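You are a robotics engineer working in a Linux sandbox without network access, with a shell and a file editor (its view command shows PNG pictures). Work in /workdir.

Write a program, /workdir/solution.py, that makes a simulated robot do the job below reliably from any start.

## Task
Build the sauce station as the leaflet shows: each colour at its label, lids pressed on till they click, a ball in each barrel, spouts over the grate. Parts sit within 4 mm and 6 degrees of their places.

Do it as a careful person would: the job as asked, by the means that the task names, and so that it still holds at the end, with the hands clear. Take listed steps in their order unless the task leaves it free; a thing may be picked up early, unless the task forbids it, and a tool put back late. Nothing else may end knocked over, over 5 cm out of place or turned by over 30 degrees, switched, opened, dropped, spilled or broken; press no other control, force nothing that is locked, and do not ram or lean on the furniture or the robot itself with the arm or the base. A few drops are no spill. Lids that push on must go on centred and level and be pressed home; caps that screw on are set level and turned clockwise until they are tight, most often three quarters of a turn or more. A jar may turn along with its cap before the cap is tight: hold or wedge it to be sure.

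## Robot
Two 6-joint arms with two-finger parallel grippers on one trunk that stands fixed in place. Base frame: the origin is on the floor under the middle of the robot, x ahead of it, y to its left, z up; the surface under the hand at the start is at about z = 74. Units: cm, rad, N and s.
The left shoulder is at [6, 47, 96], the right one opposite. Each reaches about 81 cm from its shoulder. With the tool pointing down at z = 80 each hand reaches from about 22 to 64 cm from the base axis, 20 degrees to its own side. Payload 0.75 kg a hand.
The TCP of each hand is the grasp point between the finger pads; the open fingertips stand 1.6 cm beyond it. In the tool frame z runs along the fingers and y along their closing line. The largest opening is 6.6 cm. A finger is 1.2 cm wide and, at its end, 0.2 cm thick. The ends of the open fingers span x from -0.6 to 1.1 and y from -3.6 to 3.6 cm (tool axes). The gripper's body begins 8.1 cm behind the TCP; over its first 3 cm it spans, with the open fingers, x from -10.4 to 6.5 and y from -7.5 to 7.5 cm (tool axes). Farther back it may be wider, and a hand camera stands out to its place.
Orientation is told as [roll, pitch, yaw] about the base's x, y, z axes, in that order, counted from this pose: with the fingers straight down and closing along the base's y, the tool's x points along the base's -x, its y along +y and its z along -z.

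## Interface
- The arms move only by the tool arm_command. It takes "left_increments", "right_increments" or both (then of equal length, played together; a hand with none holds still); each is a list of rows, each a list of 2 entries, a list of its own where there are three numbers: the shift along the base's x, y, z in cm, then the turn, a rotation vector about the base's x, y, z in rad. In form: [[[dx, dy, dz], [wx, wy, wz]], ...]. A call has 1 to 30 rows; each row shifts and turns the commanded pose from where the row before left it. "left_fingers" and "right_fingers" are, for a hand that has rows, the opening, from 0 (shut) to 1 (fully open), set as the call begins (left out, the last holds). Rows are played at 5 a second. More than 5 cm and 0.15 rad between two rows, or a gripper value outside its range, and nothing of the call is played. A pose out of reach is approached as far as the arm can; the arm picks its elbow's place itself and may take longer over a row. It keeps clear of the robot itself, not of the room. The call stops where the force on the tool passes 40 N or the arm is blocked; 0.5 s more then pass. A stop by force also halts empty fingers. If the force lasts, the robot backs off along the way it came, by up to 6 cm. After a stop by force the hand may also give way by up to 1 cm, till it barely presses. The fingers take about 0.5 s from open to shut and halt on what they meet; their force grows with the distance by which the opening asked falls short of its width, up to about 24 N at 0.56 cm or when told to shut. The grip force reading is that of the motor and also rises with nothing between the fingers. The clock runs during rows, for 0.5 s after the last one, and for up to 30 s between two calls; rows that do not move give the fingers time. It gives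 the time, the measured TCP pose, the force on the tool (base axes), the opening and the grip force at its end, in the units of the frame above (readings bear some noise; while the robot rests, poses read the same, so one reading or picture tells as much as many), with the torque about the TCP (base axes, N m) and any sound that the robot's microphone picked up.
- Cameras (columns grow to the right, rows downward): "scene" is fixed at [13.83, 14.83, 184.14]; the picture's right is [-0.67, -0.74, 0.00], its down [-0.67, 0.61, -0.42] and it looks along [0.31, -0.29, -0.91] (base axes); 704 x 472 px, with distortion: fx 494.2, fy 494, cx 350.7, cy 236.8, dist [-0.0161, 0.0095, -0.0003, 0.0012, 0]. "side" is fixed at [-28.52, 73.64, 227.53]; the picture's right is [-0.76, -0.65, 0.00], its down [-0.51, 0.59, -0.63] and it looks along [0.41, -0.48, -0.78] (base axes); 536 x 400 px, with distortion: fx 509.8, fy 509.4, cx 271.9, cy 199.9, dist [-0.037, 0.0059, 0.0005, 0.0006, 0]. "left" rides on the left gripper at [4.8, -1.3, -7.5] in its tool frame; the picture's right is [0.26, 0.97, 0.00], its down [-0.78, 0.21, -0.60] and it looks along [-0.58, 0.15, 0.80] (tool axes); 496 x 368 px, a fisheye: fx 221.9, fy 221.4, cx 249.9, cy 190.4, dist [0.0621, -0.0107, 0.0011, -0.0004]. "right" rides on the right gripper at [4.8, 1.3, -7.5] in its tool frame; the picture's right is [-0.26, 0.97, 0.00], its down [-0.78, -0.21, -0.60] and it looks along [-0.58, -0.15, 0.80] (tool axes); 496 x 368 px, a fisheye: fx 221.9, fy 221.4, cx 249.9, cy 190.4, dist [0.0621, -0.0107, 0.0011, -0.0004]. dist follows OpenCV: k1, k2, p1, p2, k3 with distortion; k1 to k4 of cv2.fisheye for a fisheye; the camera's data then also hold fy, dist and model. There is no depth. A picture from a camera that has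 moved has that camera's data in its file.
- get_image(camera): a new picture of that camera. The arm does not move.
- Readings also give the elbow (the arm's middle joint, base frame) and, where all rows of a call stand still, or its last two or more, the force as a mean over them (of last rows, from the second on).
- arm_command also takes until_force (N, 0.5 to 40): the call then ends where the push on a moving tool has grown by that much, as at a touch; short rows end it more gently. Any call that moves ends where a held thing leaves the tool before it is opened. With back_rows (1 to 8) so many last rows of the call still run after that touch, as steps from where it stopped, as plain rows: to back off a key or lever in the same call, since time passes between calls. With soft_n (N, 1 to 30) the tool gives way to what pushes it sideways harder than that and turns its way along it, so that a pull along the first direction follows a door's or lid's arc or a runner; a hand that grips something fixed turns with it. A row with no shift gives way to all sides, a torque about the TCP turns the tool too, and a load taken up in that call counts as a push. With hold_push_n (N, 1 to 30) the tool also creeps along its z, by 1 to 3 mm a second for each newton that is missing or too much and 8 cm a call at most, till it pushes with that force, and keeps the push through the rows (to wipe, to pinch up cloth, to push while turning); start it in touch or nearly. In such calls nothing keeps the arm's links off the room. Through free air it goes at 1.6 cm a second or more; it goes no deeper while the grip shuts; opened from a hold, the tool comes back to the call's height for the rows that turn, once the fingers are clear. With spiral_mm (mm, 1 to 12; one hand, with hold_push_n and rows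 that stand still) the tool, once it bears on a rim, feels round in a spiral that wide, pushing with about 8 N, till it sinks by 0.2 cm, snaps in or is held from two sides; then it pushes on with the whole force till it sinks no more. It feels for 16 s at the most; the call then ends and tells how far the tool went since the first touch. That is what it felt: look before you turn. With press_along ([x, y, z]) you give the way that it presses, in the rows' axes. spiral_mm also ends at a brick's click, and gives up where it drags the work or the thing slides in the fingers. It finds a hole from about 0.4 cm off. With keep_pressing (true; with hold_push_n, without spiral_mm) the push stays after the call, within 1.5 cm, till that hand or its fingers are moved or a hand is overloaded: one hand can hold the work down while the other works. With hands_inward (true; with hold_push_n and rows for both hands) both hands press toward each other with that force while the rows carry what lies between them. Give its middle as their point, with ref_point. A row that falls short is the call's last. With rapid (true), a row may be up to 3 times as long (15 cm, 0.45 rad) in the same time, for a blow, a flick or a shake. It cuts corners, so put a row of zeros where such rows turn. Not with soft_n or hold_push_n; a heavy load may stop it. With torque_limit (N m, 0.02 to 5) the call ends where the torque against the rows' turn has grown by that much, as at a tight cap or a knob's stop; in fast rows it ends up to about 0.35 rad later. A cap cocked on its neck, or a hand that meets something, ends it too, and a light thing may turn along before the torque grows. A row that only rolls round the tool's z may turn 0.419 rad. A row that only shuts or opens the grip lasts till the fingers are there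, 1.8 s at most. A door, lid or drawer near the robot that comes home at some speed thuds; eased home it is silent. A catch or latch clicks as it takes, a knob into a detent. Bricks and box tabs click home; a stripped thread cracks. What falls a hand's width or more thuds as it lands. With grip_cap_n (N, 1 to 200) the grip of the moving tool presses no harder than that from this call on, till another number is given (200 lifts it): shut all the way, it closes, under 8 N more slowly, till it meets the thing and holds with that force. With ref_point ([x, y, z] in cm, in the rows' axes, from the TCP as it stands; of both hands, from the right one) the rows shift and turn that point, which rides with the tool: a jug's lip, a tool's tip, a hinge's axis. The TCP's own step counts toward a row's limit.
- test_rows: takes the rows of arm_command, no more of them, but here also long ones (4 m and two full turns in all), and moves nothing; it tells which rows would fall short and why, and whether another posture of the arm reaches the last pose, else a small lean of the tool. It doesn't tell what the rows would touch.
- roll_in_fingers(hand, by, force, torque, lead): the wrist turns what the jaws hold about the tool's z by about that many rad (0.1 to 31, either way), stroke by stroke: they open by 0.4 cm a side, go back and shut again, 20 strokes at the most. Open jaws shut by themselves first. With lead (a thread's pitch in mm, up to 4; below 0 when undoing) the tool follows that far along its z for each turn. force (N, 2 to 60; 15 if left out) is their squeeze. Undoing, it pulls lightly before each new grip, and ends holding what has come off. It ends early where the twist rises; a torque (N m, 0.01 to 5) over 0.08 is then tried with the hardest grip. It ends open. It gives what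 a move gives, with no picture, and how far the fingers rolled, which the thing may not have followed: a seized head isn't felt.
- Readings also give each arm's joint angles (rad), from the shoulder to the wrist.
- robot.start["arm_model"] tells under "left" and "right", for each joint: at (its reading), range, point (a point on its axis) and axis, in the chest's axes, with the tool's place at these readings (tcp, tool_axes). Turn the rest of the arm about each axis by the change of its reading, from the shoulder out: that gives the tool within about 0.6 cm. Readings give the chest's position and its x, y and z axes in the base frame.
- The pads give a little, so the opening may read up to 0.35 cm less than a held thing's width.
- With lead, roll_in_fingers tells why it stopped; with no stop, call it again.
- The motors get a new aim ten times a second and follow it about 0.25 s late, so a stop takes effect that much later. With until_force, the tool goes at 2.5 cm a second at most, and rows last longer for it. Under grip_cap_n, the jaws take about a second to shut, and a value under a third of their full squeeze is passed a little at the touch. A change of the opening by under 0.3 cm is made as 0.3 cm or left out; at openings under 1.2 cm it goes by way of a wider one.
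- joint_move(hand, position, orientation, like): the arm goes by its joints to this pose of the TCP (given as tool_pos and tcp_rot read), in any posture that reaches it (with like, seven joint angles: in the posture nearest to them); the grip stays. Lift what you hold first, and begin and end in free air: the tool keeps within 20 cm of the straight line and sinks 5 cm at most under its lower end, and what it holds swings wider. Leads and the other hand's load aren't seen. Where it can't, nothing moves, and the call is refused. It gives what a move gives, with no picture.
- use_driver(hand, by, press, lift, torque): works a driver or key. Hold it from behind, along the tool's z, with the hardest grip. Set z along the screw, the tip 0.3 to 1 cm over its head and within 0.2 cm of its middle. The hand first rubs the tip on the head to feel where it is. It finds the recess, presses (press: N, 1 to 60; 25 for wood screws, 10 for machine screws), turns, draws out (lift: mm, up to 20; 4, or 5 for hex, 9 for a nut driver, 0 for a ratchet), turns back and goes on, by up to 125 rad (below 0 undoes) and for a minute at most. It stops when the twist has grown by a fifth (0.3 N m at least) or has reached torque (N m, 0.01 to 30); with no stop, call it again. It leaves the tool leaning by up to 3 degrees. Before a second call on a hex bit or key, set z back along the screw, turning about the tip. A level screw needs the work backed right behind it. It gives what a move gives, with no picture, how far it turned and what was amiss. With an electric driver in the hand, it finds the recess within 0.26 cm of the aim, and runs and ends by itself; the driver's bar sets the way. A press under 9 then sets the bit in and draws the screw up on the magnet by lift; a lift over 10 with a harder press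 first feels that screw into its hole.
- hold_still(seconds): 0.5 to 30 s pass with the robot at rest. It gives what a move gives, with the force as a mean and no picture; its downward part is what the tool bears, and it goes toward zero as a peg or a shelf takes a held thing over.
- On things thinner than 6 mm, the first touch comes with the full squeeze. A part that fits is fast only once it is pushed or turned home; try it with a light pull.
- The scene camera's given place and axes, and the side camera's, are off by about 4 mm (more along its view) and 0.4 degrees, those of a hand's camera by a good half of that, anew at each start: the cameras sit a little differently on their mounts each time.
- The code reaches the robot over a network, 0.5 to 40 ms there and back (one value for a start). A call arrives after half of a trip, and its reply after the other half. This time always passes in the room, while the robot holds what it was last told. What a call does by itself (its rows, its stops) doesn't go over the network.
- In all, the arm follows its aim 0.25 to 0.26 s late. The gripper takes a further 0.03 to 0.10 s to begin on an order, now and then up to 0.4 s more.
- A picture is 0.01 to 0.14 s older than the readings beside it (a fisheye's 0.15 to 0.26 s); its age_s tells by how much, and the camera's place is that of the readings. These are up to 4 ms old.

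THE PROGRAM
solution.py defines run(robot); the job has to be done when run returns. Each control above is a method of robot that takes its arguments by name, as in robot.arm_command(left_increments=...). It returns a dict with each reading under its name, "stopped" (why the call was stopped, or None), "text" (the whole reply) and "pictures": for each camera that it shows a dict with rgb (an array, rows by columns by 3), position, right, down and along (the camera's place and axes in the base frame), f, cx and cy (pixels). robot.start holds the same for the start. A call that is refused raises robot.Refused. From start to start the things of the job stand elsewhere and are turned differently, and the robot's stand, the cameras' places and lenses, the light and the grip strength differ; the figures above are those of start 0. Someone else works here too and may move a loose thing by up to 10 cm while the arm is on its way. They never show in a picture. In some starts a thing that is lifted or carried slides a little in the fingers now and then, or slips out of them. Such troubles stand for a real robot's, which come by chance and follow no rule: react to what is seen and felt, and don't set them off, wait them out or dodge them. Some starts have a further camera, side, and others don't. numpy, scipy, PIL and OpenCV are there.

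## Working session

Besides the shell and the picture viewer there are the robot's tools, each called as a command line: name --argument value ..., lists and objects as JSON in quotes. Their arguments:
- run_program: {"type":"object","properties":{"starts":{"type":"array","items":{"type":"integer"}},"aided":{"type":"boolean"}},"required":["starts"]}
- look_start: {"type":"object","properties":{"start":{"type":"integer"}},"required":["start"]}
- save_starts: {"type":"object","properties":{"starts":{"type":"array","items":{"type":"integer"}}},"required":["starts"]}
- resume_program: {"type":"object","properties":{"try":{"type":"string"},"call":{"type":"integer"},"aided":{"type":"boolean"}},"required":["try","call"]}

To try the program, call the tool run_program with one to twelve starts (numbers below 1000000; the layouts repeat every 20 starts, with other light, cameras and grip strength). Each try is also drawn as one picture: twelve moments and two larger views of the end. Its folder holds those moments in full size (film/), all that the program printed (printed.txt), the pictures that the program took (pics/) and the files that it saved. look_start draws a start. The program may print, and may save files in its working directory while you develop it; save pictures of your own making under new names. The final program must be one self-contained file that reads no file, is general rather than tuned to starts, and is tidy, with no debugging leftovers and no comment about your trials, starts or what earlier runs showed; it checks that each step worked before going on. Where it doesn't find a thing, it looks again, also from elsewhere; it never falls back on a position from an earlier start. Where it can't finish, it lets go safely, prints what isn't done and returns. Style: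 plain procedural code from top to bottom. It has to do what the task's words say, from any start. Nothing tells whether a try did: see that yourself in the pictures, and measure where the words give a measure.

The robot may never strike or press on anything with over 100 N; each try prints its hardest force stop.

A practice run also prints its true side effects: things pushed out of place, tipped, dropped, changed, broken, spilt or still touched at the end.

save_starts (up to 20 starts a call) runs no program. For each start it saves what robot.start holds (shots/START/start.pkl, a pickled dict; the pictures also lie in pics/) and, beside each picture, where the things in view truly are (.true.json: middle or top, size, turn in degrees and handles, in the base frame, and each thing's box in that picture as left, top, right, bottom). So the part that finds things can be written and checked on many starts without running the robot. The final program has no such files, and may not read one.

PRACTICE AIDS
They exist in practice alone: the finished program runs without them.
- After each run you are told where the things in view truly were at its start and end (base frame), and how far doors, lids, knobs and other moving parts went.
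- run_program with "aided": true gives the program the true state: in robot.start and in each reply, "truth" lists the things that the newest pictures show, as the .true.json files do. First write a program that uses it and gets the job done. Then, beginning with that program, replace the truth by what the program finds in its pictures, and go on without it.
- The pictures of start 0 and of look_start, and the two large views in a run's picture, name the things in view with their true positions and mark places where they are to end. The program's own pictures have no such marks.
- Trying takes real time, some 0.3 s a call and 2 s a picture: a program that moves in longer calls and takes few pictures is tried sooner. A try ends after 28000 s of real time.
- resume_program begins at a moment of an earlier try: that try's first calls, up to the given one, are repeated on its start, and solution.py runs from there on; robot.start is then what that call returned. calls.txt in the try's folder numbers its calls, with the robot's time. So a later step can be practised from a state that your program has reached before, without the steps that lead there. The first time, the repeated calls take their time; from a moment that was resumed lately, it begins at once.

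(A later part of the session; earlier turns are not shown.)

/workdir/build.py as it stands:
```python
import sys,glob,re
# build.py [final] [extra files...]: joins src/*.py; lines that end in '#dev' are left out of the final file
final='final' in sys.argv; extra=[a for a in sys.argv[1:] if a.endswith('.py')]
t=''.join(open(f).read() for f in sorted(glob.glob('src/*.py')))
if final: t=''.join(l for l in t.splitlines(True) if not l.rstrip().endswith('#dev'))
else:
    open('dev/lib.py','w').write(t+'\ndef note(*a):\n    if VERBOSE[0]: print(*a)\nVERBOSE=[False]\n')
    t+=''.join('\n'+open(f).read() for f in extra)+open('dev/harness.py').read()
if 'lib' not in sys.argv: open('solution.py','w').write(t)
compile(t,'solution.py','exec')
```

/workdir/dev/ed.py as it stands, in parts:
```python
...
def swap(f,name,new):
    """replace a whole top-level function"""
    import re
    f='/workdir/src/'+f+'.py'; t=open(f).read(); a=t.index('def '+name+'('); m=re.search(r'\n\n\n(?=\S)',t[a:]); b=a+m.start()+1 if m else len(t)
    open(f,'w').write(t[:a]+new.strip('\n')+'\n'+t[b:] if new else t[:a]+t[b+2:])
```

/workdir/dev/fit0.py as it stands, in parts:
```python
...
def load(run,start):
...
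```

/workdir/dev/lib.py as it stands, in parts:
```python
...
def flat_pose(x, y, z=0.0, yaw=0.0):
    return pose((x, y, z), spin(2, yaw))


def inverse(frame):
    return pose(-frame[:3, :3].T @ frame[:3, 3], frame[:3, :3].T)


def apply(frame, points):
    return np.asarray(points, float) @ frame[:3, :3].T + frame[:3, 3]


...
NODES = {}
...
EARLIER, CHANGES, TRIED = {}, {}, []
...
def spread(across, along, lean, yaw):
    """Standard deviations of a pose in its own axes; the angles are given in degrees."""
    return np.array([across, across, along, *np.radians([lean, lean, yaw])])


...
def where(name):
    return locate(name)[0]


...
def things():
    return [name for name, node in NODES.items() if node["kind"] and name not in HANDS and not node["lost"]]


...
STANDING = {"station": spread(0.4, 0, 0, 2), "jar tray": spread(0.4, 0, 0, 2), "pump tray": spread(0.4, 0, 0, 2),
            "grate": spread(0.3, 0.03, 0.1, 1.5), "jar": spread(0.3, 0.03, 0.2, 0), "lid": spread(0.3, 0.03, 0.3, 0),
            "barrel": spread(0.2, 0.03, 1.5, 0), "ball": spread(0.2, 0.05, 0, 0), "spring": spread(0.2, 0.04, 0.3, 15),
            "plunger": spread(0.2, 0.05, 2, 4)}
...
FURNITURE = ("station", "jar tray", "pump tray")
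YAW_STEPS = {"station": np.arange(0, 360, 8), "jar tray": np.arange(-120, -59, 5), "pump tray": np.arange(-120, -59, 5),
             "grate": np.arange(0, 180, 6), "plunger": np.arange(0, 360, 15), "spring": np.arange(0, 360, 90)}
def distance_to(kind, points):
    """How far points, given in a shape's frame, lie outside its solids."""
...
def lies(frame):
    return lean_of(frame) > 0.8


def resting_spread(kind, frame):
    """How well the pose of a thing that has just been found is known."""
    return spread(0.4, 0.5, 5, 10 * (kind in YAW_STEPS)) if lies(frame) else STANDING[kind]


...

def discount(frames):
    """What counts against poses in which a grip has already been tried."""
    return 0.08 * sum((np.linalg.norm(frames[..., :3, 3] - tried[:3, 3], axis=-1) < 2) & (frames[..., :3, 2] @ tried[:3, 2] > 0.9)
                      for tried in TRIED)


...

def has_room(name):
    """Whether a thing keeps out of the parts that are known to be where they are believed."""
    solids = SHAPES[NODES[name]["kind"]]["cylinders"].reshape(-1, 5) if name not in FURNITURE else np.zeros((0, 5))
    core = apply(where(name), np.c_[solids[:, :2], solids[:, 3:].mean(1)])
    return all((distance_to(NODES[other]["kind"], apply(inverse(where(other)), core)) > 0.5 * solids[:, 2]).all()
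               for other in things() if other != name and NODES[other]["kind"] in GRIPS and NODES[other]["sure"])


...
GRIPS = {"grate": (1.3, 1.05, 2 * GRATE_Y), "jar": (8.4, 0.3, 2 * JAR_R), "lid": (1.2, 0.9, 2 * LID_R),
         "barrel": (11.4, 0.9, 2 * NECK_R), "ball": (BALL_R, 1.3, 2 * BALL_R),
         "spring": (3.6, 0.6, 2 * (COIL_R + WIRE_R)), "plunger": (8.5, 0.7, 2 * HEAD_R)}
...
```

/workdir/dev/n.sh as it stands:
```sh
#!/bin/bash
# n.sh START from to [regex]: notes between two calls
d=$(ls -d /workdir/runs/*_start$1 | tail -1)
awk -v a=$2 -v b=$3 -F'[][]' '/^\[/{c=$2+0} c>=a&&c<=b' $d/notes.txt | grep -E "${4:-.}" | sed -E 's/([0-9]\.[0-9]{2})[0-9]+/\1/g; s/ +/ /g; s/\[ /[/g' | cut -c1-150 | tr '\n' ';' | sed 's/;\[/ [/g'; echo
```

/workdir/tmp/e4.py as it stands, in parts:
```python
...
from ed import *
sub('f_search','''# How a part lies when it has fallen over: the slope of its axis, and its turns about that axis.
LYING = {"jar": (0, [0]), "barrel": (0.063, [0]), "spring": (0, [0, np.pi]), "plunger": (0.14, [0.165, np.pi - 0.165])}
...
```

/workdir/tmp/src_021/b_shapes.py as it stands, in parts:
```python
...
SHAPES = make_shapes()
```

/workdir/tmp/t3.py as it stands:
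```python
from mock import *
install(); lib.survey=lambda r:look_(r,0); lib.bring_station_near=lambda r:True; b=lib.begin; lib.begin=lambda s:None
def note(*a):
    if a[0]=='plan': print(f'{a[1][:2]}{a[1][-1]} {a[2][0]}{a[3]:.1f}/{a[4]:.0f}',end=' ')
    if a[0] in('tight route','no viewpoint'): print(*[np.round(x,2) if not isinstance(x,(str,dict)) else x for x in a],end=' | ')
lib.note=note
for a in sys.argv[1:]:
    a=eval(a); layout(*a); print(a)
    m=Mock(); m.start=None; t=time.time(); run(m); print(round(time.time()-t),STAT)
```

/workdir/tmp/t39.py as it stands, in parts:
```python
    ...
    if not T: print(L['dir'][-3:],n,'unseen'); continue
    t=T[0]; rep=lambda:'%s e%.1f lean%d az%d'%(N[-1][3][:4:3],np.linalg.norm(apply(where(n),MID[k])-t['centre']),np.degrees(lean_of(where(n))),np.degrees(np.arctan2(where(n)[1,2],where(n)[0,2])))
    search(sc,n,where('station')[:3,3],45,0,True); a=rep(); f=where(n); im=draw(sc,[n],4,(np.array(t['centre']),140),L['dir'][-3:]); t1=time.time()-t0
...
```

```bash
cd /workdir && sed -n 91,97p src/b_shapes.py | cut -c1-170; python - <<'E'
import sys; sys.path.insert(0,'dev'); from ed import *
swap('f_search','resting_spread','''def resting_spread(kind, frame):
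    """How well the pose of a thing that has just been found is known; of a lying part the x axis is about upright."""
    return spread(0.4, 0.5, 5, 10 * (kind in YAW_STEPS)) * (0.2, 1, 1, 1, 0.4, 1) if lies(frame) else STANDING[kind]''')
swap('f_search','has_room','''def has_room(name):
    """Whether a thing keeps out of the parts that are known to be where they are believed, and a spring out of the sockets."""
    solids = SHAPES[NODES[name]["kind"]]["cylinders"].reshape(-1, 5) if name not in FURNITURE else np.zeros((0, 5))
    core = apply(where(name), np.c_[solids[:, :2], solids[:, 3:].mean(1)])
    others = [other for other in things() if other != name and NODES[other]["kind"] in GRIPS and NODES[other]["sure"]]
    return all((distance_to(NODES[other]["kind"], apply(inverse(where(other)), core)) > 0.5 * solids[:, 2]).all()
               for other in others + ["pump tray"] * (NODES[name]["kind"] == "spring"))''')
E
python build.py; ./py - <<'E'
import sys; sys.path.insert(0,'/workdir/dev')
from tools import *
print(SHAPES['spring']['cylinders'],SHAPES['pump tray']['cylinders'][::3])
E
sed -i "s/'%s e%.1f lean%d az%d'%(N\[-1\]\[3\]\[:4:3\],np.linalg.norm(apply(where(n),MID\[k\])-t\['centre'\])/'%s e%s lean%d az%d'%(N[-1][3][:1],(t['centre']-apply(where(n),MID[k])).round(1)/" tmp/t39.py; (K=barrel timeout 570 ./py tmp/t39.py "021*" > tmp/o1.txt 2>&1 &); K=spring timeout 570 ./py tmp/t39.py "020*" "021*"; sleep 45; cat tmp/o1.txt
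```

```text
def spring_shape():
    turns = np.linspace(0, 7, 155)
    heights = np.interp(turns, (0, 1, 6, 7), (WIRE_R, COIL_LOW, COIL_HIGH, SPRING_TOP - WIRE_R))
    wire = np.c_[COIL_R * np.cos(2 * np.pi * turns), COIL_R * np.sin(2 * np.pi * turns), heights]
    return shape([curve(wire[first:first + 23], WIRE_R) for first in range(0, 154, 22)],
                 cylinders=[(0, 0, COIL_R + WIRE_R, 0, SPRING_TOP)], mouths=[(0, 0, COIL_R - WIRE_R, SPRING_TOP)])

[[0.   0.   1.65 0.   4.42]] [[-6.6   0.    1.67  0.    3.85]
 [ 0.   13.82  1.26  0.    3.85]]
161 spring 1 90 scene [0.51] e[-0.  -0.2  0. ] lean88 az-35 5s | hand [0.71] e[-0.4  0.1  0.1] lean91 az-40
166 spring 2 0 scene [0.38] e[-0.4  0.5  0.1] lean0 az154 6s | hand [0.57] e[-0.2 -0.2  0.1] lean0 az-158
174 spring 2 90 scene [0.55] e[-0.2  0.2  0.2] lean91 az-22 6s | hand [0.65] e[-0.2  0.8  0.1] lean89 az-33
177 spring 0 71 scene [0.25] e[-0.   1.4  0.6] lean88 az-55 7s | hand [0.3] e[-0.  -0.1  1. ] lean97 az-136
178 spring 1 0 scene [0.31] e[-0.3  0.5 -0.1] lean0 az176 5s | hand [0.65] e[-0.4 -0.5 -0.1] lean0 az-140
184 spring 0 90 scene [0.47] e[-0.2  0.6  0.3] lean96 az173 3s | hand [0.47] e[ 1.   0.2 -0.1] lean86 az-179
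172 barrel 1 86 scene [0.27] e[ 1.  -0.4 -1.9] lean67 az-63 4s | hand [0.61] e[-0.5 -0.6 -1.4] lean68 az-64
172 barrel 1 86 scene [0.31] e[ 0.  -1.4 -2.1] lean66 az-38 4s | hand [0.76] e[-0.3 -0.7 -0.9] lean67 az-42
174 barrel 0 0 scene [0.74] e[-0.2 -0.3  0. ] lean1 az17 6s | hand [1.17] e[-0.4 -0.2  0. ] lean0 az-78
177 barrel 1 0 scene [0.68] e[0.1 0.2 0.1] lean1 az121 4s | hand [1.14] e[0.2 0.  0.1] lean0 az-158
178 barrel 1 86 scene [0.35] e[-1.2 -1.5  0.3] lean87 az3 5s | hand [0.57] e[-0.6  1.3  0. ] lean85 az178
182 barrel 2 87 scene [0.27] e[ 1.6 -0.4  0. ] lean86 az-114 6s | hand [0.58] e[0.7 0.1 0. ] lean85 az63
184 barrel 1 84 scene [0.3] e[1.  0.2 0.2] lean86 az-118 4s | hand [0.61] e[-0.1  0.8  0.6] lean85 az59
```

```bash
cd /workdir && python - <<'E'
import sys; sys.path.insert(0,'dev'); from ed import *
swap('f_search','discount','''def discount(frames):
    """What counts against poses that are propped up, or in which a grip has already been tried."""
    tries = sum((np.linalg.norm(frames[..., :3, 3] - tried[:3, 3], axis=-1) < 2) & (frames[..., :3, 2] @ tried[:3, 2] > 0.9) for tried in TRIED)
    return 0.08 * (tries + (abs(frames[..., 2, 2] - 0.5) < 0.22))''')
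E
python build.py; ./py tmp/t3.py "(5,(48,-3.2,-90))" 2>&1 | tail -1; rm -rf runs/015_* runs/016_* runs/017_*; df -h /workdir | tail -1
```

```text
33 {'pics': 228, 'rows': 2753}
/dev/vda        252G  6.2G   75G   8% /
```

run_program --starts '[160,162,164,167,168,169,173,175]' --aided true

```text
start 160: the program ran to its end; ended at 1420 s after 833 calls; force stops 0; side effects: none; picture: runs/022_start160/film.png
truly, at the start (base frame, cm): sauce station middle [50.4, -8.9, 77.3], turned -95.0 degrees; brown sauce jar middle [59.7, 12.4, 79.4], turned -93.0 degrees; pump barrel middle [44.5, -30.9, 80.4], turned -87.0 degrees; valve ball middle [41.5, 29.1, 75.2], turned -93.0 degrees; pump spring middle [37.0, -31.8, 76.6], turned -87.0 degrees; brown plunger middle [55.8, -43.6, 79.1], turned -87.0 degrees; yellow sauce jar middle [60.6, 29.8, 79.4], turned -93.0 degrees; pump barrel middle [44.8, -37.5, 80.4], turned -87.0 degrees; valve ball middle [41.2, 22.1, 75.2], turned -93.0 degrees; pump spring middle [37.4, -38.2, 76.6], turned -87.0 degrees; yellow plunger middle [55.1, -30.4, 79.1], turned -87.0 degrees; red sauce jar middle [60.1, 21.1, 79.4], turned -93.0 degrees; pump barrel middle [45.1, -44.1, 80.4], turned -87.0 degrees; valve ball middle [40.8, 15.1, 75.2], turned -93.0 degrees; pump spring middle [37.7, -44.5, 76.6], turned -87.0 degrees; red plunger middle [55.4, -37.0, 79.1], turned -87.0 degrees
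truly, at the end (base frame, cm): sauce station middle [39.6, -6.1, 77.3], turned -89.0 degrees; brown sauce jar middle [42.7, 2.5, 80.2], turned -110.0 degrees; pump barrel middle [42.9, -6.0, 82.4], turned -57.0 degrees; pump spring middle [42.7, 2.4, 88.9], turned -116.0 degrees; brown plunger middle [39.6, 2.3, 88.4], turned -88.0 degrees; yellow sauce jar middle [42.9, -6.0, 80.2], turned -138.0 degrees; pump barrel middle [42.7, 2.4, 82.4], turned -80.0 degrees; pump spring middle [43.0, -6.0, 88.9], turned -67.0 degrees; yellow plunger middle [39.8, -5.9, 88.4], turned -91.0 degrees; red sauce jar middle [43.0, -14.6, 80.2], turned -149.0 degrees; pump barrel middle [43.1, -14.6, 82.4], turned -49.0 degrees; pump spring middle [43.0, -14.6, 88.9], turned -54.0 degrees; red plunger middle [40.0, -14.6, 88.4], turned -89.0 degrees; drip grate middle [35.0, -6.1, 76.1], turned 91.0 degrees; brown pump lid middle [42.7, 2.5, 85.4], turned 71.0 degrees; yellow pump lid middle [42.9, -6.0, 85.4], turned 91.0 degrees
mishap 571 ball 0 the ball does not go in
The sauce station is built.
calls 833 real 1183 cpu 145

start 162: the program ran to its end; ended at 1619 s after 865 calls; force stops 0; side effects: none; picture: runs/022_start162/film.png
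truly, at the start (base frame, cm): sauce station middle [54.0, -8.5, 77.3], turned -150.0 degrees; brown sauce jar middle [58.8, 12.5, 79.4], turned -90.0 degrees; pump barrel middle [49.0, -27.3, 80.4], turned -92.0 degrees; valve ball middle [39.8, 28.2, 75.2], turned -90.0 degrees; pump spring middle [41.5, -27.5, 76.6], turned -92.0 degrees; brown plunger middle [59.2, -40.8, 79.1], turned -92.0 degrees; yellow sauce jar middle [58.8, 29.9, 79.4], turned -90.0 degrees; pump barrel middle [48.8, -33.9, 80.4], turned -92.0 degrees; valve ball middle [39.8, 21.2, 75.2], turned -90.0 degrees; pump spring middle [41.3, -33.9, 76.6], turned -92.0 degrees; yellow plunger middle [59.6, -27.7, 79.1], turned -92.0 degrees; red sauce jar middle [58.8, 21.2, 79.4], turned -90.0 degrees; pump barrel middle [48.5, -40.5, 80.4], turned -92.0 degrees; valve ball middle [39.8, 14.2, 75.2], turned -90.0 degrees; pump spring middle [41.1, -40.3, 76.6], turned -92.0 degrees; red plunger middle [59.4, -34.2, 79.1], turned -92.0 degrees
truly, at the end (base frame, cm): sauce station middle [42.3, -6.5, 77.3], turned -88.0 degrees; brown sauce jar middle [45.2, 2.2, 80.2], turned -107.0 degrees; pump barrel middle [45.8, -14.9, 82.4], turned -72.0 degrees; valve ball middle [45.4, 2.1, 78.4], turned -134.0 degrees; pump spring middle [45.2, 2.1, 88.9], turned -122.0 degrees; brown plunger middle [42.3, 2.0, 88.4], turned -87.0 degrees; yellow sauce jar middle [45.5, -6.4, 80.2], turned -147.0 degrees; pump barrel middle [45.3, 2.1, 82.4], turned -88.0 degrees; valve ball middle [45.5, -6.5, 78.4], turned -113.0 degrees; pump spring middle [45.6, -6.4, 88.9], turned -79.0 degrees; yellow plunger middle [42.4, -6.5, 88.4], turned -88.0 degrees; red sauce jar middle [45.8, -14.9, 80.2],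 turned -147.0 degrees; pump barrel middle [45.5, -6.5, 82.4], turned -61.0 degrees; valve ball middle [45.8, -14.8, 78.4], turned -137.0 degrees; pump spring middle [45.8, -14.8, 88.9], turned -60.0 degrees; red plunger middle [42.8, -15.0, 88.4], turned -88.0 degrees
mishap 212 grate the grate is not where it was
The sauce station is built.
calls 865 real 1271 cpu 153

start 164: the program ran to its end; ended at 1449 s after 795 calls; force stops 0; side effects: none; picture: runs/022_start164/film.png
truly, at the start (base frame, cm): sauce station middle [56.3, -4.6, 77.3], turned 91.0 degrees; brown sauce jar middle [61.9, 17.9, 79.4], turned -89.0 degrees; pump barrel middle [48.0, -26.2, 80.4], turned -95.0 degrees; valve ball middle [42.7, 33.4, 75.2], turned -89.0 degrees; pump spring middle [40.4, -26.0, 76.6], turned -95.0 degrees; brown plunger middle [57.3, -40.4, 79.1], turned -95.0 degrees; yellow sauce jar middle [61.7, 35.3, 79.4], turned -89.0 degrees; pump barrel middle [47.4, -32.8, 80.4], turned -95.0 degrees; valve ball middle [42.8, 26.4, 75.2], turned -89.0 degrees; pump spring middle [39.9, -32.4, 76.6], turned -95.0 degrees; yellow plunger middle [58.5, -27.2, 79.1], turned -95.0 degrees; red sauce jar middle [61.8, 26.6, 79.4], turned -89.0 degrees; pump barrel middle [46.7, -39.4, 80.4], turned -95.0 degrees; valve ball middle [42.9, 19.4, 75.2], turned -89.0 degrees; pump spring middle [39.3, -38.8, 76.6], turned -95.0 degrees; red plunger middle [57.9, -33.8, 79.1], turned -95.0 degrees
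truly, at the end (base frame, cm): sauce station middle [46.6, -3.9, 77.3], turned 0.0 degrees; brown sauce jar middle [38.1, -0.7, 80.2], turned -120.0 degrees; pump barrel middle [46.8, -0.8, 82.4], turned -56.0 degrees; valve ball middle [37.9, -0.6, 78.4], turned -136.0 degrees; pump spring middle [55.3, -1.0, 88.9], turned -131.0 degrees; brown plunger middle [38.0, -3.7, 88.3], turned -1.0 degrees; yellow sauce jar middle [46.7, -0.8, 80.2], turned -132.0 degrees; pump barrel middle [55.3, -0.9, 82.4], turned -40.0 degrees; valve ball middle [55.2, -1.0, 78.4], turned -128.0 degrees; pump spring middle [46.8, -0.8, 88.9], turned -24.0 degrees; yellow plunger middle [46.7, -3.8, 88.4], turned -1.0 degrees; red sauce jar middle [55.3, -0.9, 80.2], turned -69.0 degrees; pump barrel middle [38.1, -0.6, 82.4], turned -60.0 degrees; valve ball middle [46.8, -0.9, 78.4], turned -105.0 degrees; pump spring middle [38.0, -0.6, 88.8], turned -54.0 degrees; red plunger middle [55.3, -3.9, 88.4], turned 0.0 degrees
The sauce station is built.
calls 795 real 1167 cpu 139

start 167: the program ran to its end; ended at 1569 s after 892 calls; force stops 0; side effects: none; picture: runs/022_start167/film.png
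truly, at the start (base frame, cm): sauce station middle [50.2, -3.7, 77.3], turned 139.0 degrees; brown sauce jar middle [53.8, 17.5, 79.4], turned -90.0 degrees; pump barrel middle [46.1, -24.9, 80.4], turned -90.0 degrees; valve ball middle [34.8, 33.2, 75.2], turned -90.0 degrees; pump spring middle [38.6, -25.4, 76.6], turned -90.0 degrees; brown plunger middle [56.8, -38.0, 79.1], turned -90.0 degrees; yellow sauce jar middle [53.8, 34.9, 79.4], turned -90.0 degrees; pump barrel middle [46.1, -31.5, 80.4], turned -90.0 degrees; valve ball middle [34.8, 26.2, 75.2], turned -90.0 degrees; pump spring middle [38.6, -31.8, 76.6], turned -90.0 degrees; yellow plunger middle [56.7, -24.8, 79.1], turned -90.0 degrees; red sauce jar middle [53.8, 26.2, 79.4], turned -90.0 degrees; pump barrel middle [46.1, -38.1, 80.4], turned -90.0 degrees; valve ball middle [34.8, 19.2, 75.2], turned -90.0 degrees; pump spring middle [38.6, -38.2, 76.6], turned -90.0 degrees; red plunger middle [56.8, -31.4, 79.1], turned -90.0 degrees
truly, at the end (base frame, cm): sauce station middle [44.0, -5.3, 77.3], turned -7.0 degrees; brown sauce jar middle [35.9, -1.1, 80.2], turned -117.0 degrees; pump barrel middle [35.8, -1.2, 82.4], turned -64.0 degrees; valve ball middle [35.8, -1.2, 78.4], turned -111.0 degrees; pump spring middle [52.9, -3.2, 88.9], turned -123.0 degrees; brown plunger middle [35.5, -4.2, 88.4], turned -7.0 degrees; yellow sauce jar middle [44.5, -2.1, 80.2], turned -129.0 degrees; pump barrel middle [53.0, -3.2, 82.4], turned -35.0 degrees; pump spring middle [44.6, -2.2, 88.9], turned -20.0 degrees; yellow plunger middle [44.2, -5.2, 88.4], turned -7.0 degrees; red sauce jar middle [53.0, -3.1, 80.2], turned -67.0 degrees; pump barrel middle [44.5, -2.2, 82.4],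 turned -59.0 degrees; valve ball middle [52.9, -3.1, 78.4], turned -89.0 degrees; pump spring middle [35.9, -1.2, 88.9], turned -48.0 degrees; red plunger middle [52.5, -6.2, 88.4], turned -7.0 degrees; drip grate middle [43.4, -9.9, 76.1], turned -7.0 degrees
mishap 763 plunger 1 the plunger is not where it was
mishap 766 plunger 1 the plunger is out of reach
The sauce station is built.
calls 892 real 1260 cpu 161

start 168: the program ran to its end; ended at 1449 s after 824 calls; force stops 0; side effects: none; picture: runs/022_start168/film.png
truly, at the start (base frame, cm): sauce station middle [46.7, -3.8, 77.3], turned -89.0 degrees; brown sauce jar middle [54.3, 16.9, 79.4], turned -89.0 degrees; pump barrel middle [42.3, -26.5, 80.4], turned -94.0 degrees; valve ball middle [35.0, 32.3, 75.2], turned -89.0 degrees; pump spring middle [34.8, -26.5, 76.6], turned -94.0 degrees; brown plunger middle [52.1, -40.4, 79.1], turned -94.0 degrees; yellow sauce jar middle [54.0, 34.3, 79.4], turned -89.0 degrees; pump barrel middle [41.9, -33.1, 80.4], turned -94.0 degrees; valve ball middle [35.1, 25.3, 75.2], turned -89.0 degrees; pump spring middle [34.4, -32.9, 76.6], turned -94.0 degrees; yellow plunger middle [53.0, -27.2, 79.1], turned -94.0 degrees; red sauce jar middle [54.1, 25.6, 79.4], turned -89.0 degrees; pump barrel middle [41.5, -39.7, 80.4], turned -94.0 degrees; valve ball middle [35.2, 18.3, 75.2], turned -89.0 degrees; pump spring middle [34.0, -39.3, 76.6], turned -94.0 degrees; red plunger middle [52.5, -33.8, 79.1], turned -94.0 degrees
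truly, at the end (base frame, cm): sauce station middle [40.5, -2.4, 77.3], turned -83.0 degrees; brown sauce jar middle [42.7, 6.5, 80.2], turned -100.0 degrees; pump barrel middle [43.8, -2.0, 82.4], turned -75.0 degrees; valve ball middle [43.7, -2.0, 78.4], turned -116.0 degrees; pump spring middle [42.7, 6.5, 88.9], turned -125.0 degrees; brown plunger middle [39.6, 6.1, 88.4], turned -82.0 degrees; yellow sauce jar middle [43.7, -2.0, 80.2], turned -131.0 degrees; pump barrel middle [42.7, 6.5, 82.4], turned -21.0 degrees; valve ball middle [44.7, -10.7, 78.4], turned -109.0 degrees; pump spring middle [43.7, -2.0, 88.8], turned -106.0 degrees; yellow plunger middle [40.8, -2.3, 88.3], turned -84.0 degrees; red sauce jar middle [44.7, -10.5, 80.2], turned -74.0 degrees; pump barrel middle [44.7, -10.6, 82.4], turned -59.0 degrees; valve ball middle [42.6, 6.4, 78.4], turned -121.0 degrees; pump spring middle [44.8, -10.5, 88.9], turned -63.0 degrees; red plunger middle [41.7, -10.9, 88.4], turned -83.0 degrees
mishap 417 barrel 2 row 5 (right hand): the held thing left the tool
The sauce station is built.
calls 824 real 1247 cpu 154

start 169: the program ran to its end; ended at 1713 s after 926 calls; force stops 0; side effects: none; picture: runs/022_start169/film.png
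truly, at the start (base frame, cm): sauce station middle [41.9, -14.2, 77.3], turned 166.0 degrees; brown sauce jar middle [51.0, 6.3, 79.4], turned -95.0 degrees; pump barrel middle [40.0, -33.1, 80.4], turned -90.0 degrees; valve ball middle [33.3, 23.5, 75.2], turned -95.0 degrees; pump spring middle [32.5, -33.6, 76.6], turned -90.0 degrees; brown plunger middle [50.6, -46.4, 79.1], turned -90.0 degrees; yellow sauce jar middle [52.4, 23.7, 79.4], turned -95.0 degrees; pump barrel middle [40.0, -39.7, 80.4], turned -90.0 degrees; valve ball middle [32.7, 16.5, 75.2], turned -95.0 degrees; pump spring middle [32.5, -40.0, 76.6], turned -90.0 degrees; yellow plunger middle [50.7, -33.2, 79.1], turned -90.0 degrees; red sauce jar middle [51.7, 15.0, 79.4], turned -95.0 degrees; pump barrel middle [36.9, -46.0, 80.4], turned -93.0 degrees; valve ball middle [32.2, 9.5, 75.2], turned -95.0 degrees; pump spring middle [32.4, -46.4, 76.6], turned -90.0 degrees; red plunger middle [50.6, -39.8, 79.1], turned -90.0 degrees
truly, at the end (base frame, cm): sauce station middle [43.6, -7.1, 77.3], turned -2.0 degrees; brown sauce jar middle [35.2, -3.6, 80.2], turned -112.0 degrees; pump barrel middle [43.9, -4.0, 82.5], turned -60.0 degrees; valve ball middle [35.2, -3.7, 78.4], turned -114.0 degrees; pump spring middle [52.4, -4.4, 88.9], turned -125.0 degrees; brown plunger middle [35.2, -6.6, 88.4], turned -1.0 degrees; yellow sauce jar middle [43.8, -3.9, 80.2], turned -114.0 degrees; pump barrel middle [52.4, -4.3, 82.4], turned -32.0 degrees; valve ball middle [52.4, -4.3, 78.4], turned -104.0 degrees; pump spring middle [43.9, -4.0, 89.0], turned -21.0 degrees; yellow plunger middle [43.9, -7.0, 88.5], turned -2.0 degrees; red sauce jar middle [52.4, -4.3, 80.2], turned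 -147.0 degrees; pump barrel middle [35.2, -3.6, 82.4], turned -34.0 degrees; valve ball middle [43.9, -4.0, 78.5], turned -111.0 degrees; pump spring middle [35.3, -3.5, 88.9], turned -35.0 degrees; red plunger middle [52.1, -7.3, 88.4], turned -4.0 degrees
mishap 232 jar 1 the jar is not where it was
The sauce station is built.
calls 926 real 1365 cpu 165

start 173: the program ran to its end; ended at 1577 s after 850 calls; force stops 0; side effects: none; picture: runs/022_start173/film.png
truly, at the start (base frame, cm): sauce station middle [42.3, -17.1, 77.3], turned 167.0 degrees; brown sauce jar middle [50.5, 6.8, 79.4], turned -90.0 degrees; pump barrel middle [35.4, -36.2, 80.4], turned -86.0 degrees; valve ball middle [31.4, 22.5, 75.2], turned -90.0 degrees; pump spring middle [27.9, -37.3, 76.6], turned -86.0 degrees; brown plunger middle [47.0, -48.6, 79.1], turned -86.0 degrees; yellow sauce jar middle [50.4, 24.2, 79.4], turned -90.0 degrees; pump barrel middle [35.9, -42.8, 80.4], turned -86.0 degrees; valve ball middle [31.5, 15.5, 75.2], turned -90.0 degrees; pump spring middle [28.4, -43.7, 76.6], turned -86.0 degrees; yellow plunger middle [46.0, -35.4, 79.1], turned -86.0 degrees; red sauce jar middle [50.5, 15.5, 79.4], turned -90.0 degrees; pump barrel middle [36.4, -49.4, 80.4], turned -86.0 degrees; valve ball middle [31.5, 8.5, 75.2], turned -90.0 degrees; pump spring middle [28.9, -50.0, 76.6], turned -86.0 degrees; red plunger middle [46.5, -42.0, 79.1], turned -86.0 degrees
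truly, at the end (base frame, cm): sauce station middle [40.7, -9.0, 77.3], turned -6.0 degrees; brown sauce jar middle [32.5, -5.0, 80.2], turned -117.0 degrees; pump barrel middle [41.1, -5.8, 82.4], turned -54.0 degrees; valve ball middle [41.1, -5.8, 78.4], turned -113.0 degrees; pump spring middle [49.7, -6.6, 89.0], turned -135.0 degrees; brown plunger middle [32.2, -7.8, 88.3], turned -6.0 degrees; yellow sauce jar middle [41.1, -5.8, 80.2], turned -136.0 degrees; pump barrel middle [32.5, -4.9, 82.4], turned -42.0 degrees; pump spring middle [32.5, -4.9, 88.8], turned -45.0 degrees; yellow plunger middle [40.8, -8.7, 88.4], turned -6.0 degrees; red sauce jar middle [49.7, -6.7, 80.2], turned -75.0 degrees; pump barrel middle [49.7, -6.7, 82.5], turned -57.0 degrees; pump spring middle [41.1, -5.7, 88.9], turned -23.0 degrees; red plunger middle [49.4, -9.6, 88.5], turned -7.0 degrees; drip grate middle [40.2, -13.7, 76.1], turned -6.0 degrees; brown pump lid middle [32.5, -5.0, 85.3], turned 62.0 degrees
mishap 462 barrel 1 the barrel is not where it was
mishap 543 ball 2 the ball is not where it was
The sauce station is built.
calls 850 real 1252 cpu 156

start 175: the program ran to its end; ended at 1415 s after 770 calls; force stops 0; side effects: none; picture: runs/022_start175/film.png
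truly, at the start (base frame, cm): sauce station middle [50.1, -3.6, 77.3], turned 161.0 degrees; brown sauce jar middle [57.6, 17.4, 79.4], turned -86.0 degrees; pump barrel middle [43.9, -25.6, 80.4], turned -92.0 degrees; valve ball middle [37.5, 31.5, 75.2], turned -86.0 degrees; pump spring middle [36.4, -25.9, 76.6], turned -92.0 degrees; brown plunger middle [54.0, -39.2, 79.1], turned -92.0 degrees; yellow sauce jar middle [56.3, 34.7, 79.4], turned -86.0 degrees; pump barrel middle [43.6, -32.2, 80.4], turned -92.0 degrees; valve ball middle [38.0, 24.6, 75.2], turned -86.0 degrees; pump spring middle [36.1, -32.2, 76.6], turned -92.0 degrees; yellow plunger middle [54.5, -26.0, 79.1], turned -92.0 degrees; red sauce jar middle [56.9, 26.0, 79.4], turned -86.0 degrees; pump barrel middle [43.4, -38.8, 80.4], turned -92.0 degrees; valve ball middle [38.5, 17.6, 75.2], turned -86.0 degrees; pump spring middle [35.9, -38.6, 76.6], turned -92.0 degrees; red plunger middle [54.2, -32.6, 79.1], turned -92.0 degrees
truly, at the end (base frame, cm): sauce station middle [39.0, -3.3, 77.3], turned -84.0 degrees; brown sauce jar middle [41.4, 5.4, 80.2], turned -103.0 degrees; pump barrel middle [42.2, -3.1, 82.4], turned -74.0 degrees; pump spring middle [41.3, 5.4, 88.9], turned -118.0 degrees; brown plunger middle [38.3, 5.0, 88.4], turned -83.0 degrees; yellow sauce jar middle [42.3, -3.1, 80.2], turned -129.0 degrees; pump barrel middle [41.3, 5.4, 82.4], turned -84.0 degrees; pump spring middle [42.1, -3.1, 88.9], turned -72.0 degrees; yellow plunger middle [39.2, -3.3, 88.4], turned -84.0 degrees; red sauce jar middle [43.1, -11.6, 80.2], turned -73.0 degrees; pump barrel middle [43.0, -11.5, 82.4], turned -61.0 degrees; pump spring middle [43.0, -11.4, 88.9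], turned -58.0 degrees; red plunger middle [40.0, -11.7, 88.4], turned -84.0 degrees; drip grate middle [34.4, -3.7, 76.1], turned 96.0 degrees; brown pump lid middle [41.4, 5.4, 85.4], turned 66.0 degrees; yellow pump lid middle [42.3, -3.1, 85.4], turned 96.0 degrees
The sauce station is built.
calls 770 real 1137 cpu 139
```

```bash
cd /workdir && cp -r src tmp/src_022 && cat > dev/verify.py <<'E'
from tools import *
# last logged truth of every built part, in the station's frame (aided runs)
for d in sorted(glob.glob('/workdir/runs/'+sys.argv[1]+'*')):
    L=pickle.load(open(d+'/log.pkl','rb')); T=[e['reply'].get('truth',[]) for e in L['log'] if e['name']=='get_image']
    st=None; last={}
    for tt in T:
        for t in tt:
            if 'station' in t['name']: st=t
        for t in tt:
            if st and 'station' not in t['name']:
                p=apply(inverse(flat_pose(*st['centre'][:2],74,np.radians(st['yaw']))),t['centre']); h=int(np.clip(round(p[0]/8.6),-1,1))
                if abs(p[0]-8.6*h)<1.5 and abs(p[1])<6: last[t['name'].split()[-1],h]=(p,t['tilt'],t['name'],(t['yaw']-st['yaw']+90)%180-90)
    s=[]
    for k in('grate','jar','lid','barrel','ball','spring','plunger'):
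        v=[last[k,h] for h in(-1,0,1) if (k,h) in last]
        s.append(f"{k[:3]}{len(v)} z{min(x[0][2] for x in v):.1f}-{max(x[0][2] for x in v):.1f}"+(' '+''.join(x[2][0] for x in v) if k in('jar','lid','plunger') else '')+(f" y{max(abs(x[3]) for x in v):.0f}" if k in('plunger','grate') else '')+(f" t{max(x[1] for x in v)}" if k!='ball' else '') if v else k[:3]+'?')
    print(d[-3:],' | '.join(s))
E
./py dev/verify.py 022; dev/n.sh 160 560 590 "align|lowered|MISHAP|bore"; dev/n.sh 167 758 790 "plan|search|missing|MISHAP|before|turned"; dev/n.sh 173 455 470 "search|missing|MISHAP|before"; dev/n.sh 173 538 552 "search|missing|MISHAP|before"
```

```text
160 gra1 z2.1-2.1 y0 t0 | jar3 z6.2-6.2 byr t0 | lid2 z11.4-11.4 by t0 | bar3 z8.4-8.4 t0 | bal3 z4.4-4.4 | spr3 z14.9-14.9 t0 | plu3 z14.4-14.4 byr y2 t0
162 gra? | jar3 z6.2-6.2 byr t0 | lid? | bar3 z8.4-8.4 t0 | bal3 z4.4-4.4 | spr3 z14.9-14.9 t0 | plu3 z14.4-14.4 byr y1 t0
164 gra? | jar3 z6.2-6.2 byr t0 | lid? | bar3 z8.4-8.4 t0 | bal3 z4.4-4.4 | spr3 z14.8-14.9 t0 | plu3 z14.3-14.4 byr y1 t0
167 gra1 z2.1-2.1 y0 t0 | jar3 z6.2-6.2 byr t0 | lid? | bar3 z8.4-8.4 t0 | bal3 z4.4-4.4 | spr3 z14.9-14.9 t0 | plu3 z14.4-14.4 byr y0 t0
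168 gra? | jar3 z6.2-6.2 byr t0 | lid? | bar3 z8.4-8.4 t0 | bal3 z4.4-4.4 | spr3 z14.8-14.9 t0 | plu3 z14.3-14.4 byr y1 t0
169 gra? | jar3 z6.2-6.2 byr t0 | lid? | bar3 z8.4-8.5 t0 | bal3 z4.4-4.5 | spr3 z14.9-15.0 t0 | plu3 z14.4-14.5 byr y2 t0
173 gra1 z2.1-2.1 y0 t0 | jar3 z6.2-6.2 byr t0 | lid1 z11.3-11.3 b t0 | bar3 z8.4-8.5 t0 | bal3 z4.4-4.5 | spr3 z14.8-15.0 t0 | plu3 z14.3-14.5 byr y1 t0
175 gra1 z2.1-2.1 y0 t0 | jar3 z6.2-6.2 byr t0 | lid2 z11.4-11.4 by t0 | bar3 z8.4-8.4 t0 | bal3 z4.4-4.4 | spr3 z14.9-14.9 t0 | plu3 z14.4-14.4 byr y1 t0
[562] align [-0.11 0.15 -0.26] [-0.86 -0.68 0.09] [0.14, 0.77] [0.72, 0.87] [569] align [-0.11 0.03 0.25] [-0.34 -0.31 -0.36] [0.09, 0.78] [0.73, 0.84] [571] lowered -0.15 [0.1 -0.13 0.63] 0.4 0.26 [571] MISHAP ball 0 the ball does not go in [578] align [0.06 -0.13 1.52] [0.24 -0.01 0.07] [0.14, 0.64] [0.74, 0.86] [585] align [-0.12 0.06 -0.18] [-0.32 -0.31 -0.1 ] [0.27, 0.77] [0.74, 0.85];
[761] before plunger 1 0.57 [763] turned plunger 1 231. 0.29 0.62 [763] before plunger 1 0.53 [763] MISHAP plunger 1 the plunger is not where it was [766] plan plunger 1 right inf 0. [766] plan plunger 1 left inf 0. [766] MISHAP plunger 1 the plunger is out of reach [775] turned plunger 1 120. -0.01 0.75 [775] search plunger 1 right camera [0.68 0.67 0.37 0.36] [59.67 -31.2 74.39] [775] plan plunger 1 right 6.7 40. [778] before plunger 1 0.61 [780] before plunger 1 0.65;
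[462] before barrel 1 0.35 [462] MISHAP barrel 1 the barrel is not where it was [470] search barrel 1 right camera [0.56 0.55 0.27 0.26] [35.75 -41.91 74.39];
[541] before ball 2 0.34 [543] before ball 2 0.19 [543] MISHAP ball 2 the ball is not where it was;
```

```bash
cd /workdir && ./py dev/see.py 167 5 240 761:plunger_1:9+ 763:plunger_1:9+ @173 462:barrel_1:4:11+ 541:ball_2:3+ 543:ball_2:3+; dev/n.sh 173 440 480 "before|lifted|grip "; dev/n.sh 173 525 640 "before|lifted|grip |bore"; dev/n.sh 167 700 763 "plunger"
```

```text
[440] lifted barrel 0 0.58 2.28 [462] before barrel 1 0.35 [473] before barrel 1 0.73 [475] before barrel 1 0.62 [477] at grip [-0. 0.03 0.1 ] [478] grip barrel 2.31 [480] lifted barrel 1 0.51 2.31;
[537] bore 0.72 1.51  [541] before ball 2 0.34 [543] before ball 2 0.19 [556] before ball 0 0.57 [558] before ball 0 0.52 [559] at grip [0.06 -0.02 0.01] [560] grip ball 1.36 [562] lifted ball 0 0.58 1.36 [580] bore 0.55 1.52 thud [584] before ball 2 0.64 [586] before ball 2 0.58 [587] at grip [-0.08 -0.09 -0.04] [588] grip ball 1.36 [590] lifted ball 2 0.59 1.36 [612] bore 0.58 1.32 thud [619] before spring 0 0.61 [621] before spring 0 0.49 [625] at grip [-0.03 -0.03 0.11] [626] grip spring 3.26 [628] lifted spring 0 0.45 3.26;
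[757] plan plunger 1 right 6.78 35. [761] before plunger 1 0.57 [763] turned plunger 1 231. 0.29 0.62 [763] before plunger 1 0.53 [763] MISHAP plunger 1 the plunger is not where it was;
```

View /workdir/tmp/a.png

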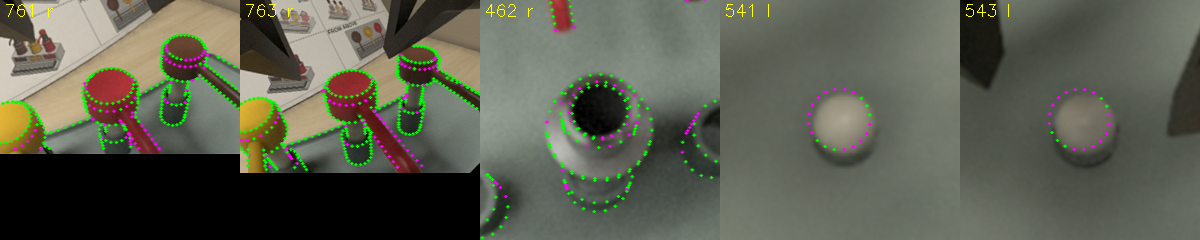

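```bash
cd /workdir && ls && wc -l src/*.py && cat build.py
```

```text
build.py
dev
pics
py
runs
shots
solution.py
src
start0
tmp
   144 src/a_geometry.py
   142 src/b_shapes.py
   116 src/c_state.py
   304 src/d_vision.py
   151 src/e_motion.py
   395 src/f_search.py
   215 src/g_plan.py
   177 src/h_slide.py
   556 src/i_job.py
  2200 total
import sys,glob,re
# build.py [final] [extra files...]: joins src/*.py; lines that end in '#dev' are left out of the final file
final='final' in sys.argv; extra=[a for a in sys.argv[1:] if a.endswith('.py')]
t=''.join(open(f).read() for f in sorted(glob.glob('src/*.py')))
if final: t=''.join(l for l in t.splitlines(True) if not l.rstrip().endswith('#dev'))
else:
    open('dev/lib.py','w').write(t+'\ndef note(*a):\n    if VERBOSE[0]: print(*a)\nVERBOSE=[False]\n')
    t+=''.join('\n'+open(f).read() for f in extra)+open('dev/harness.py').read()
if 'lib' not in sys.argv: open('solution.py','w').write(t)
compile(t,'solution.py','exec')
```

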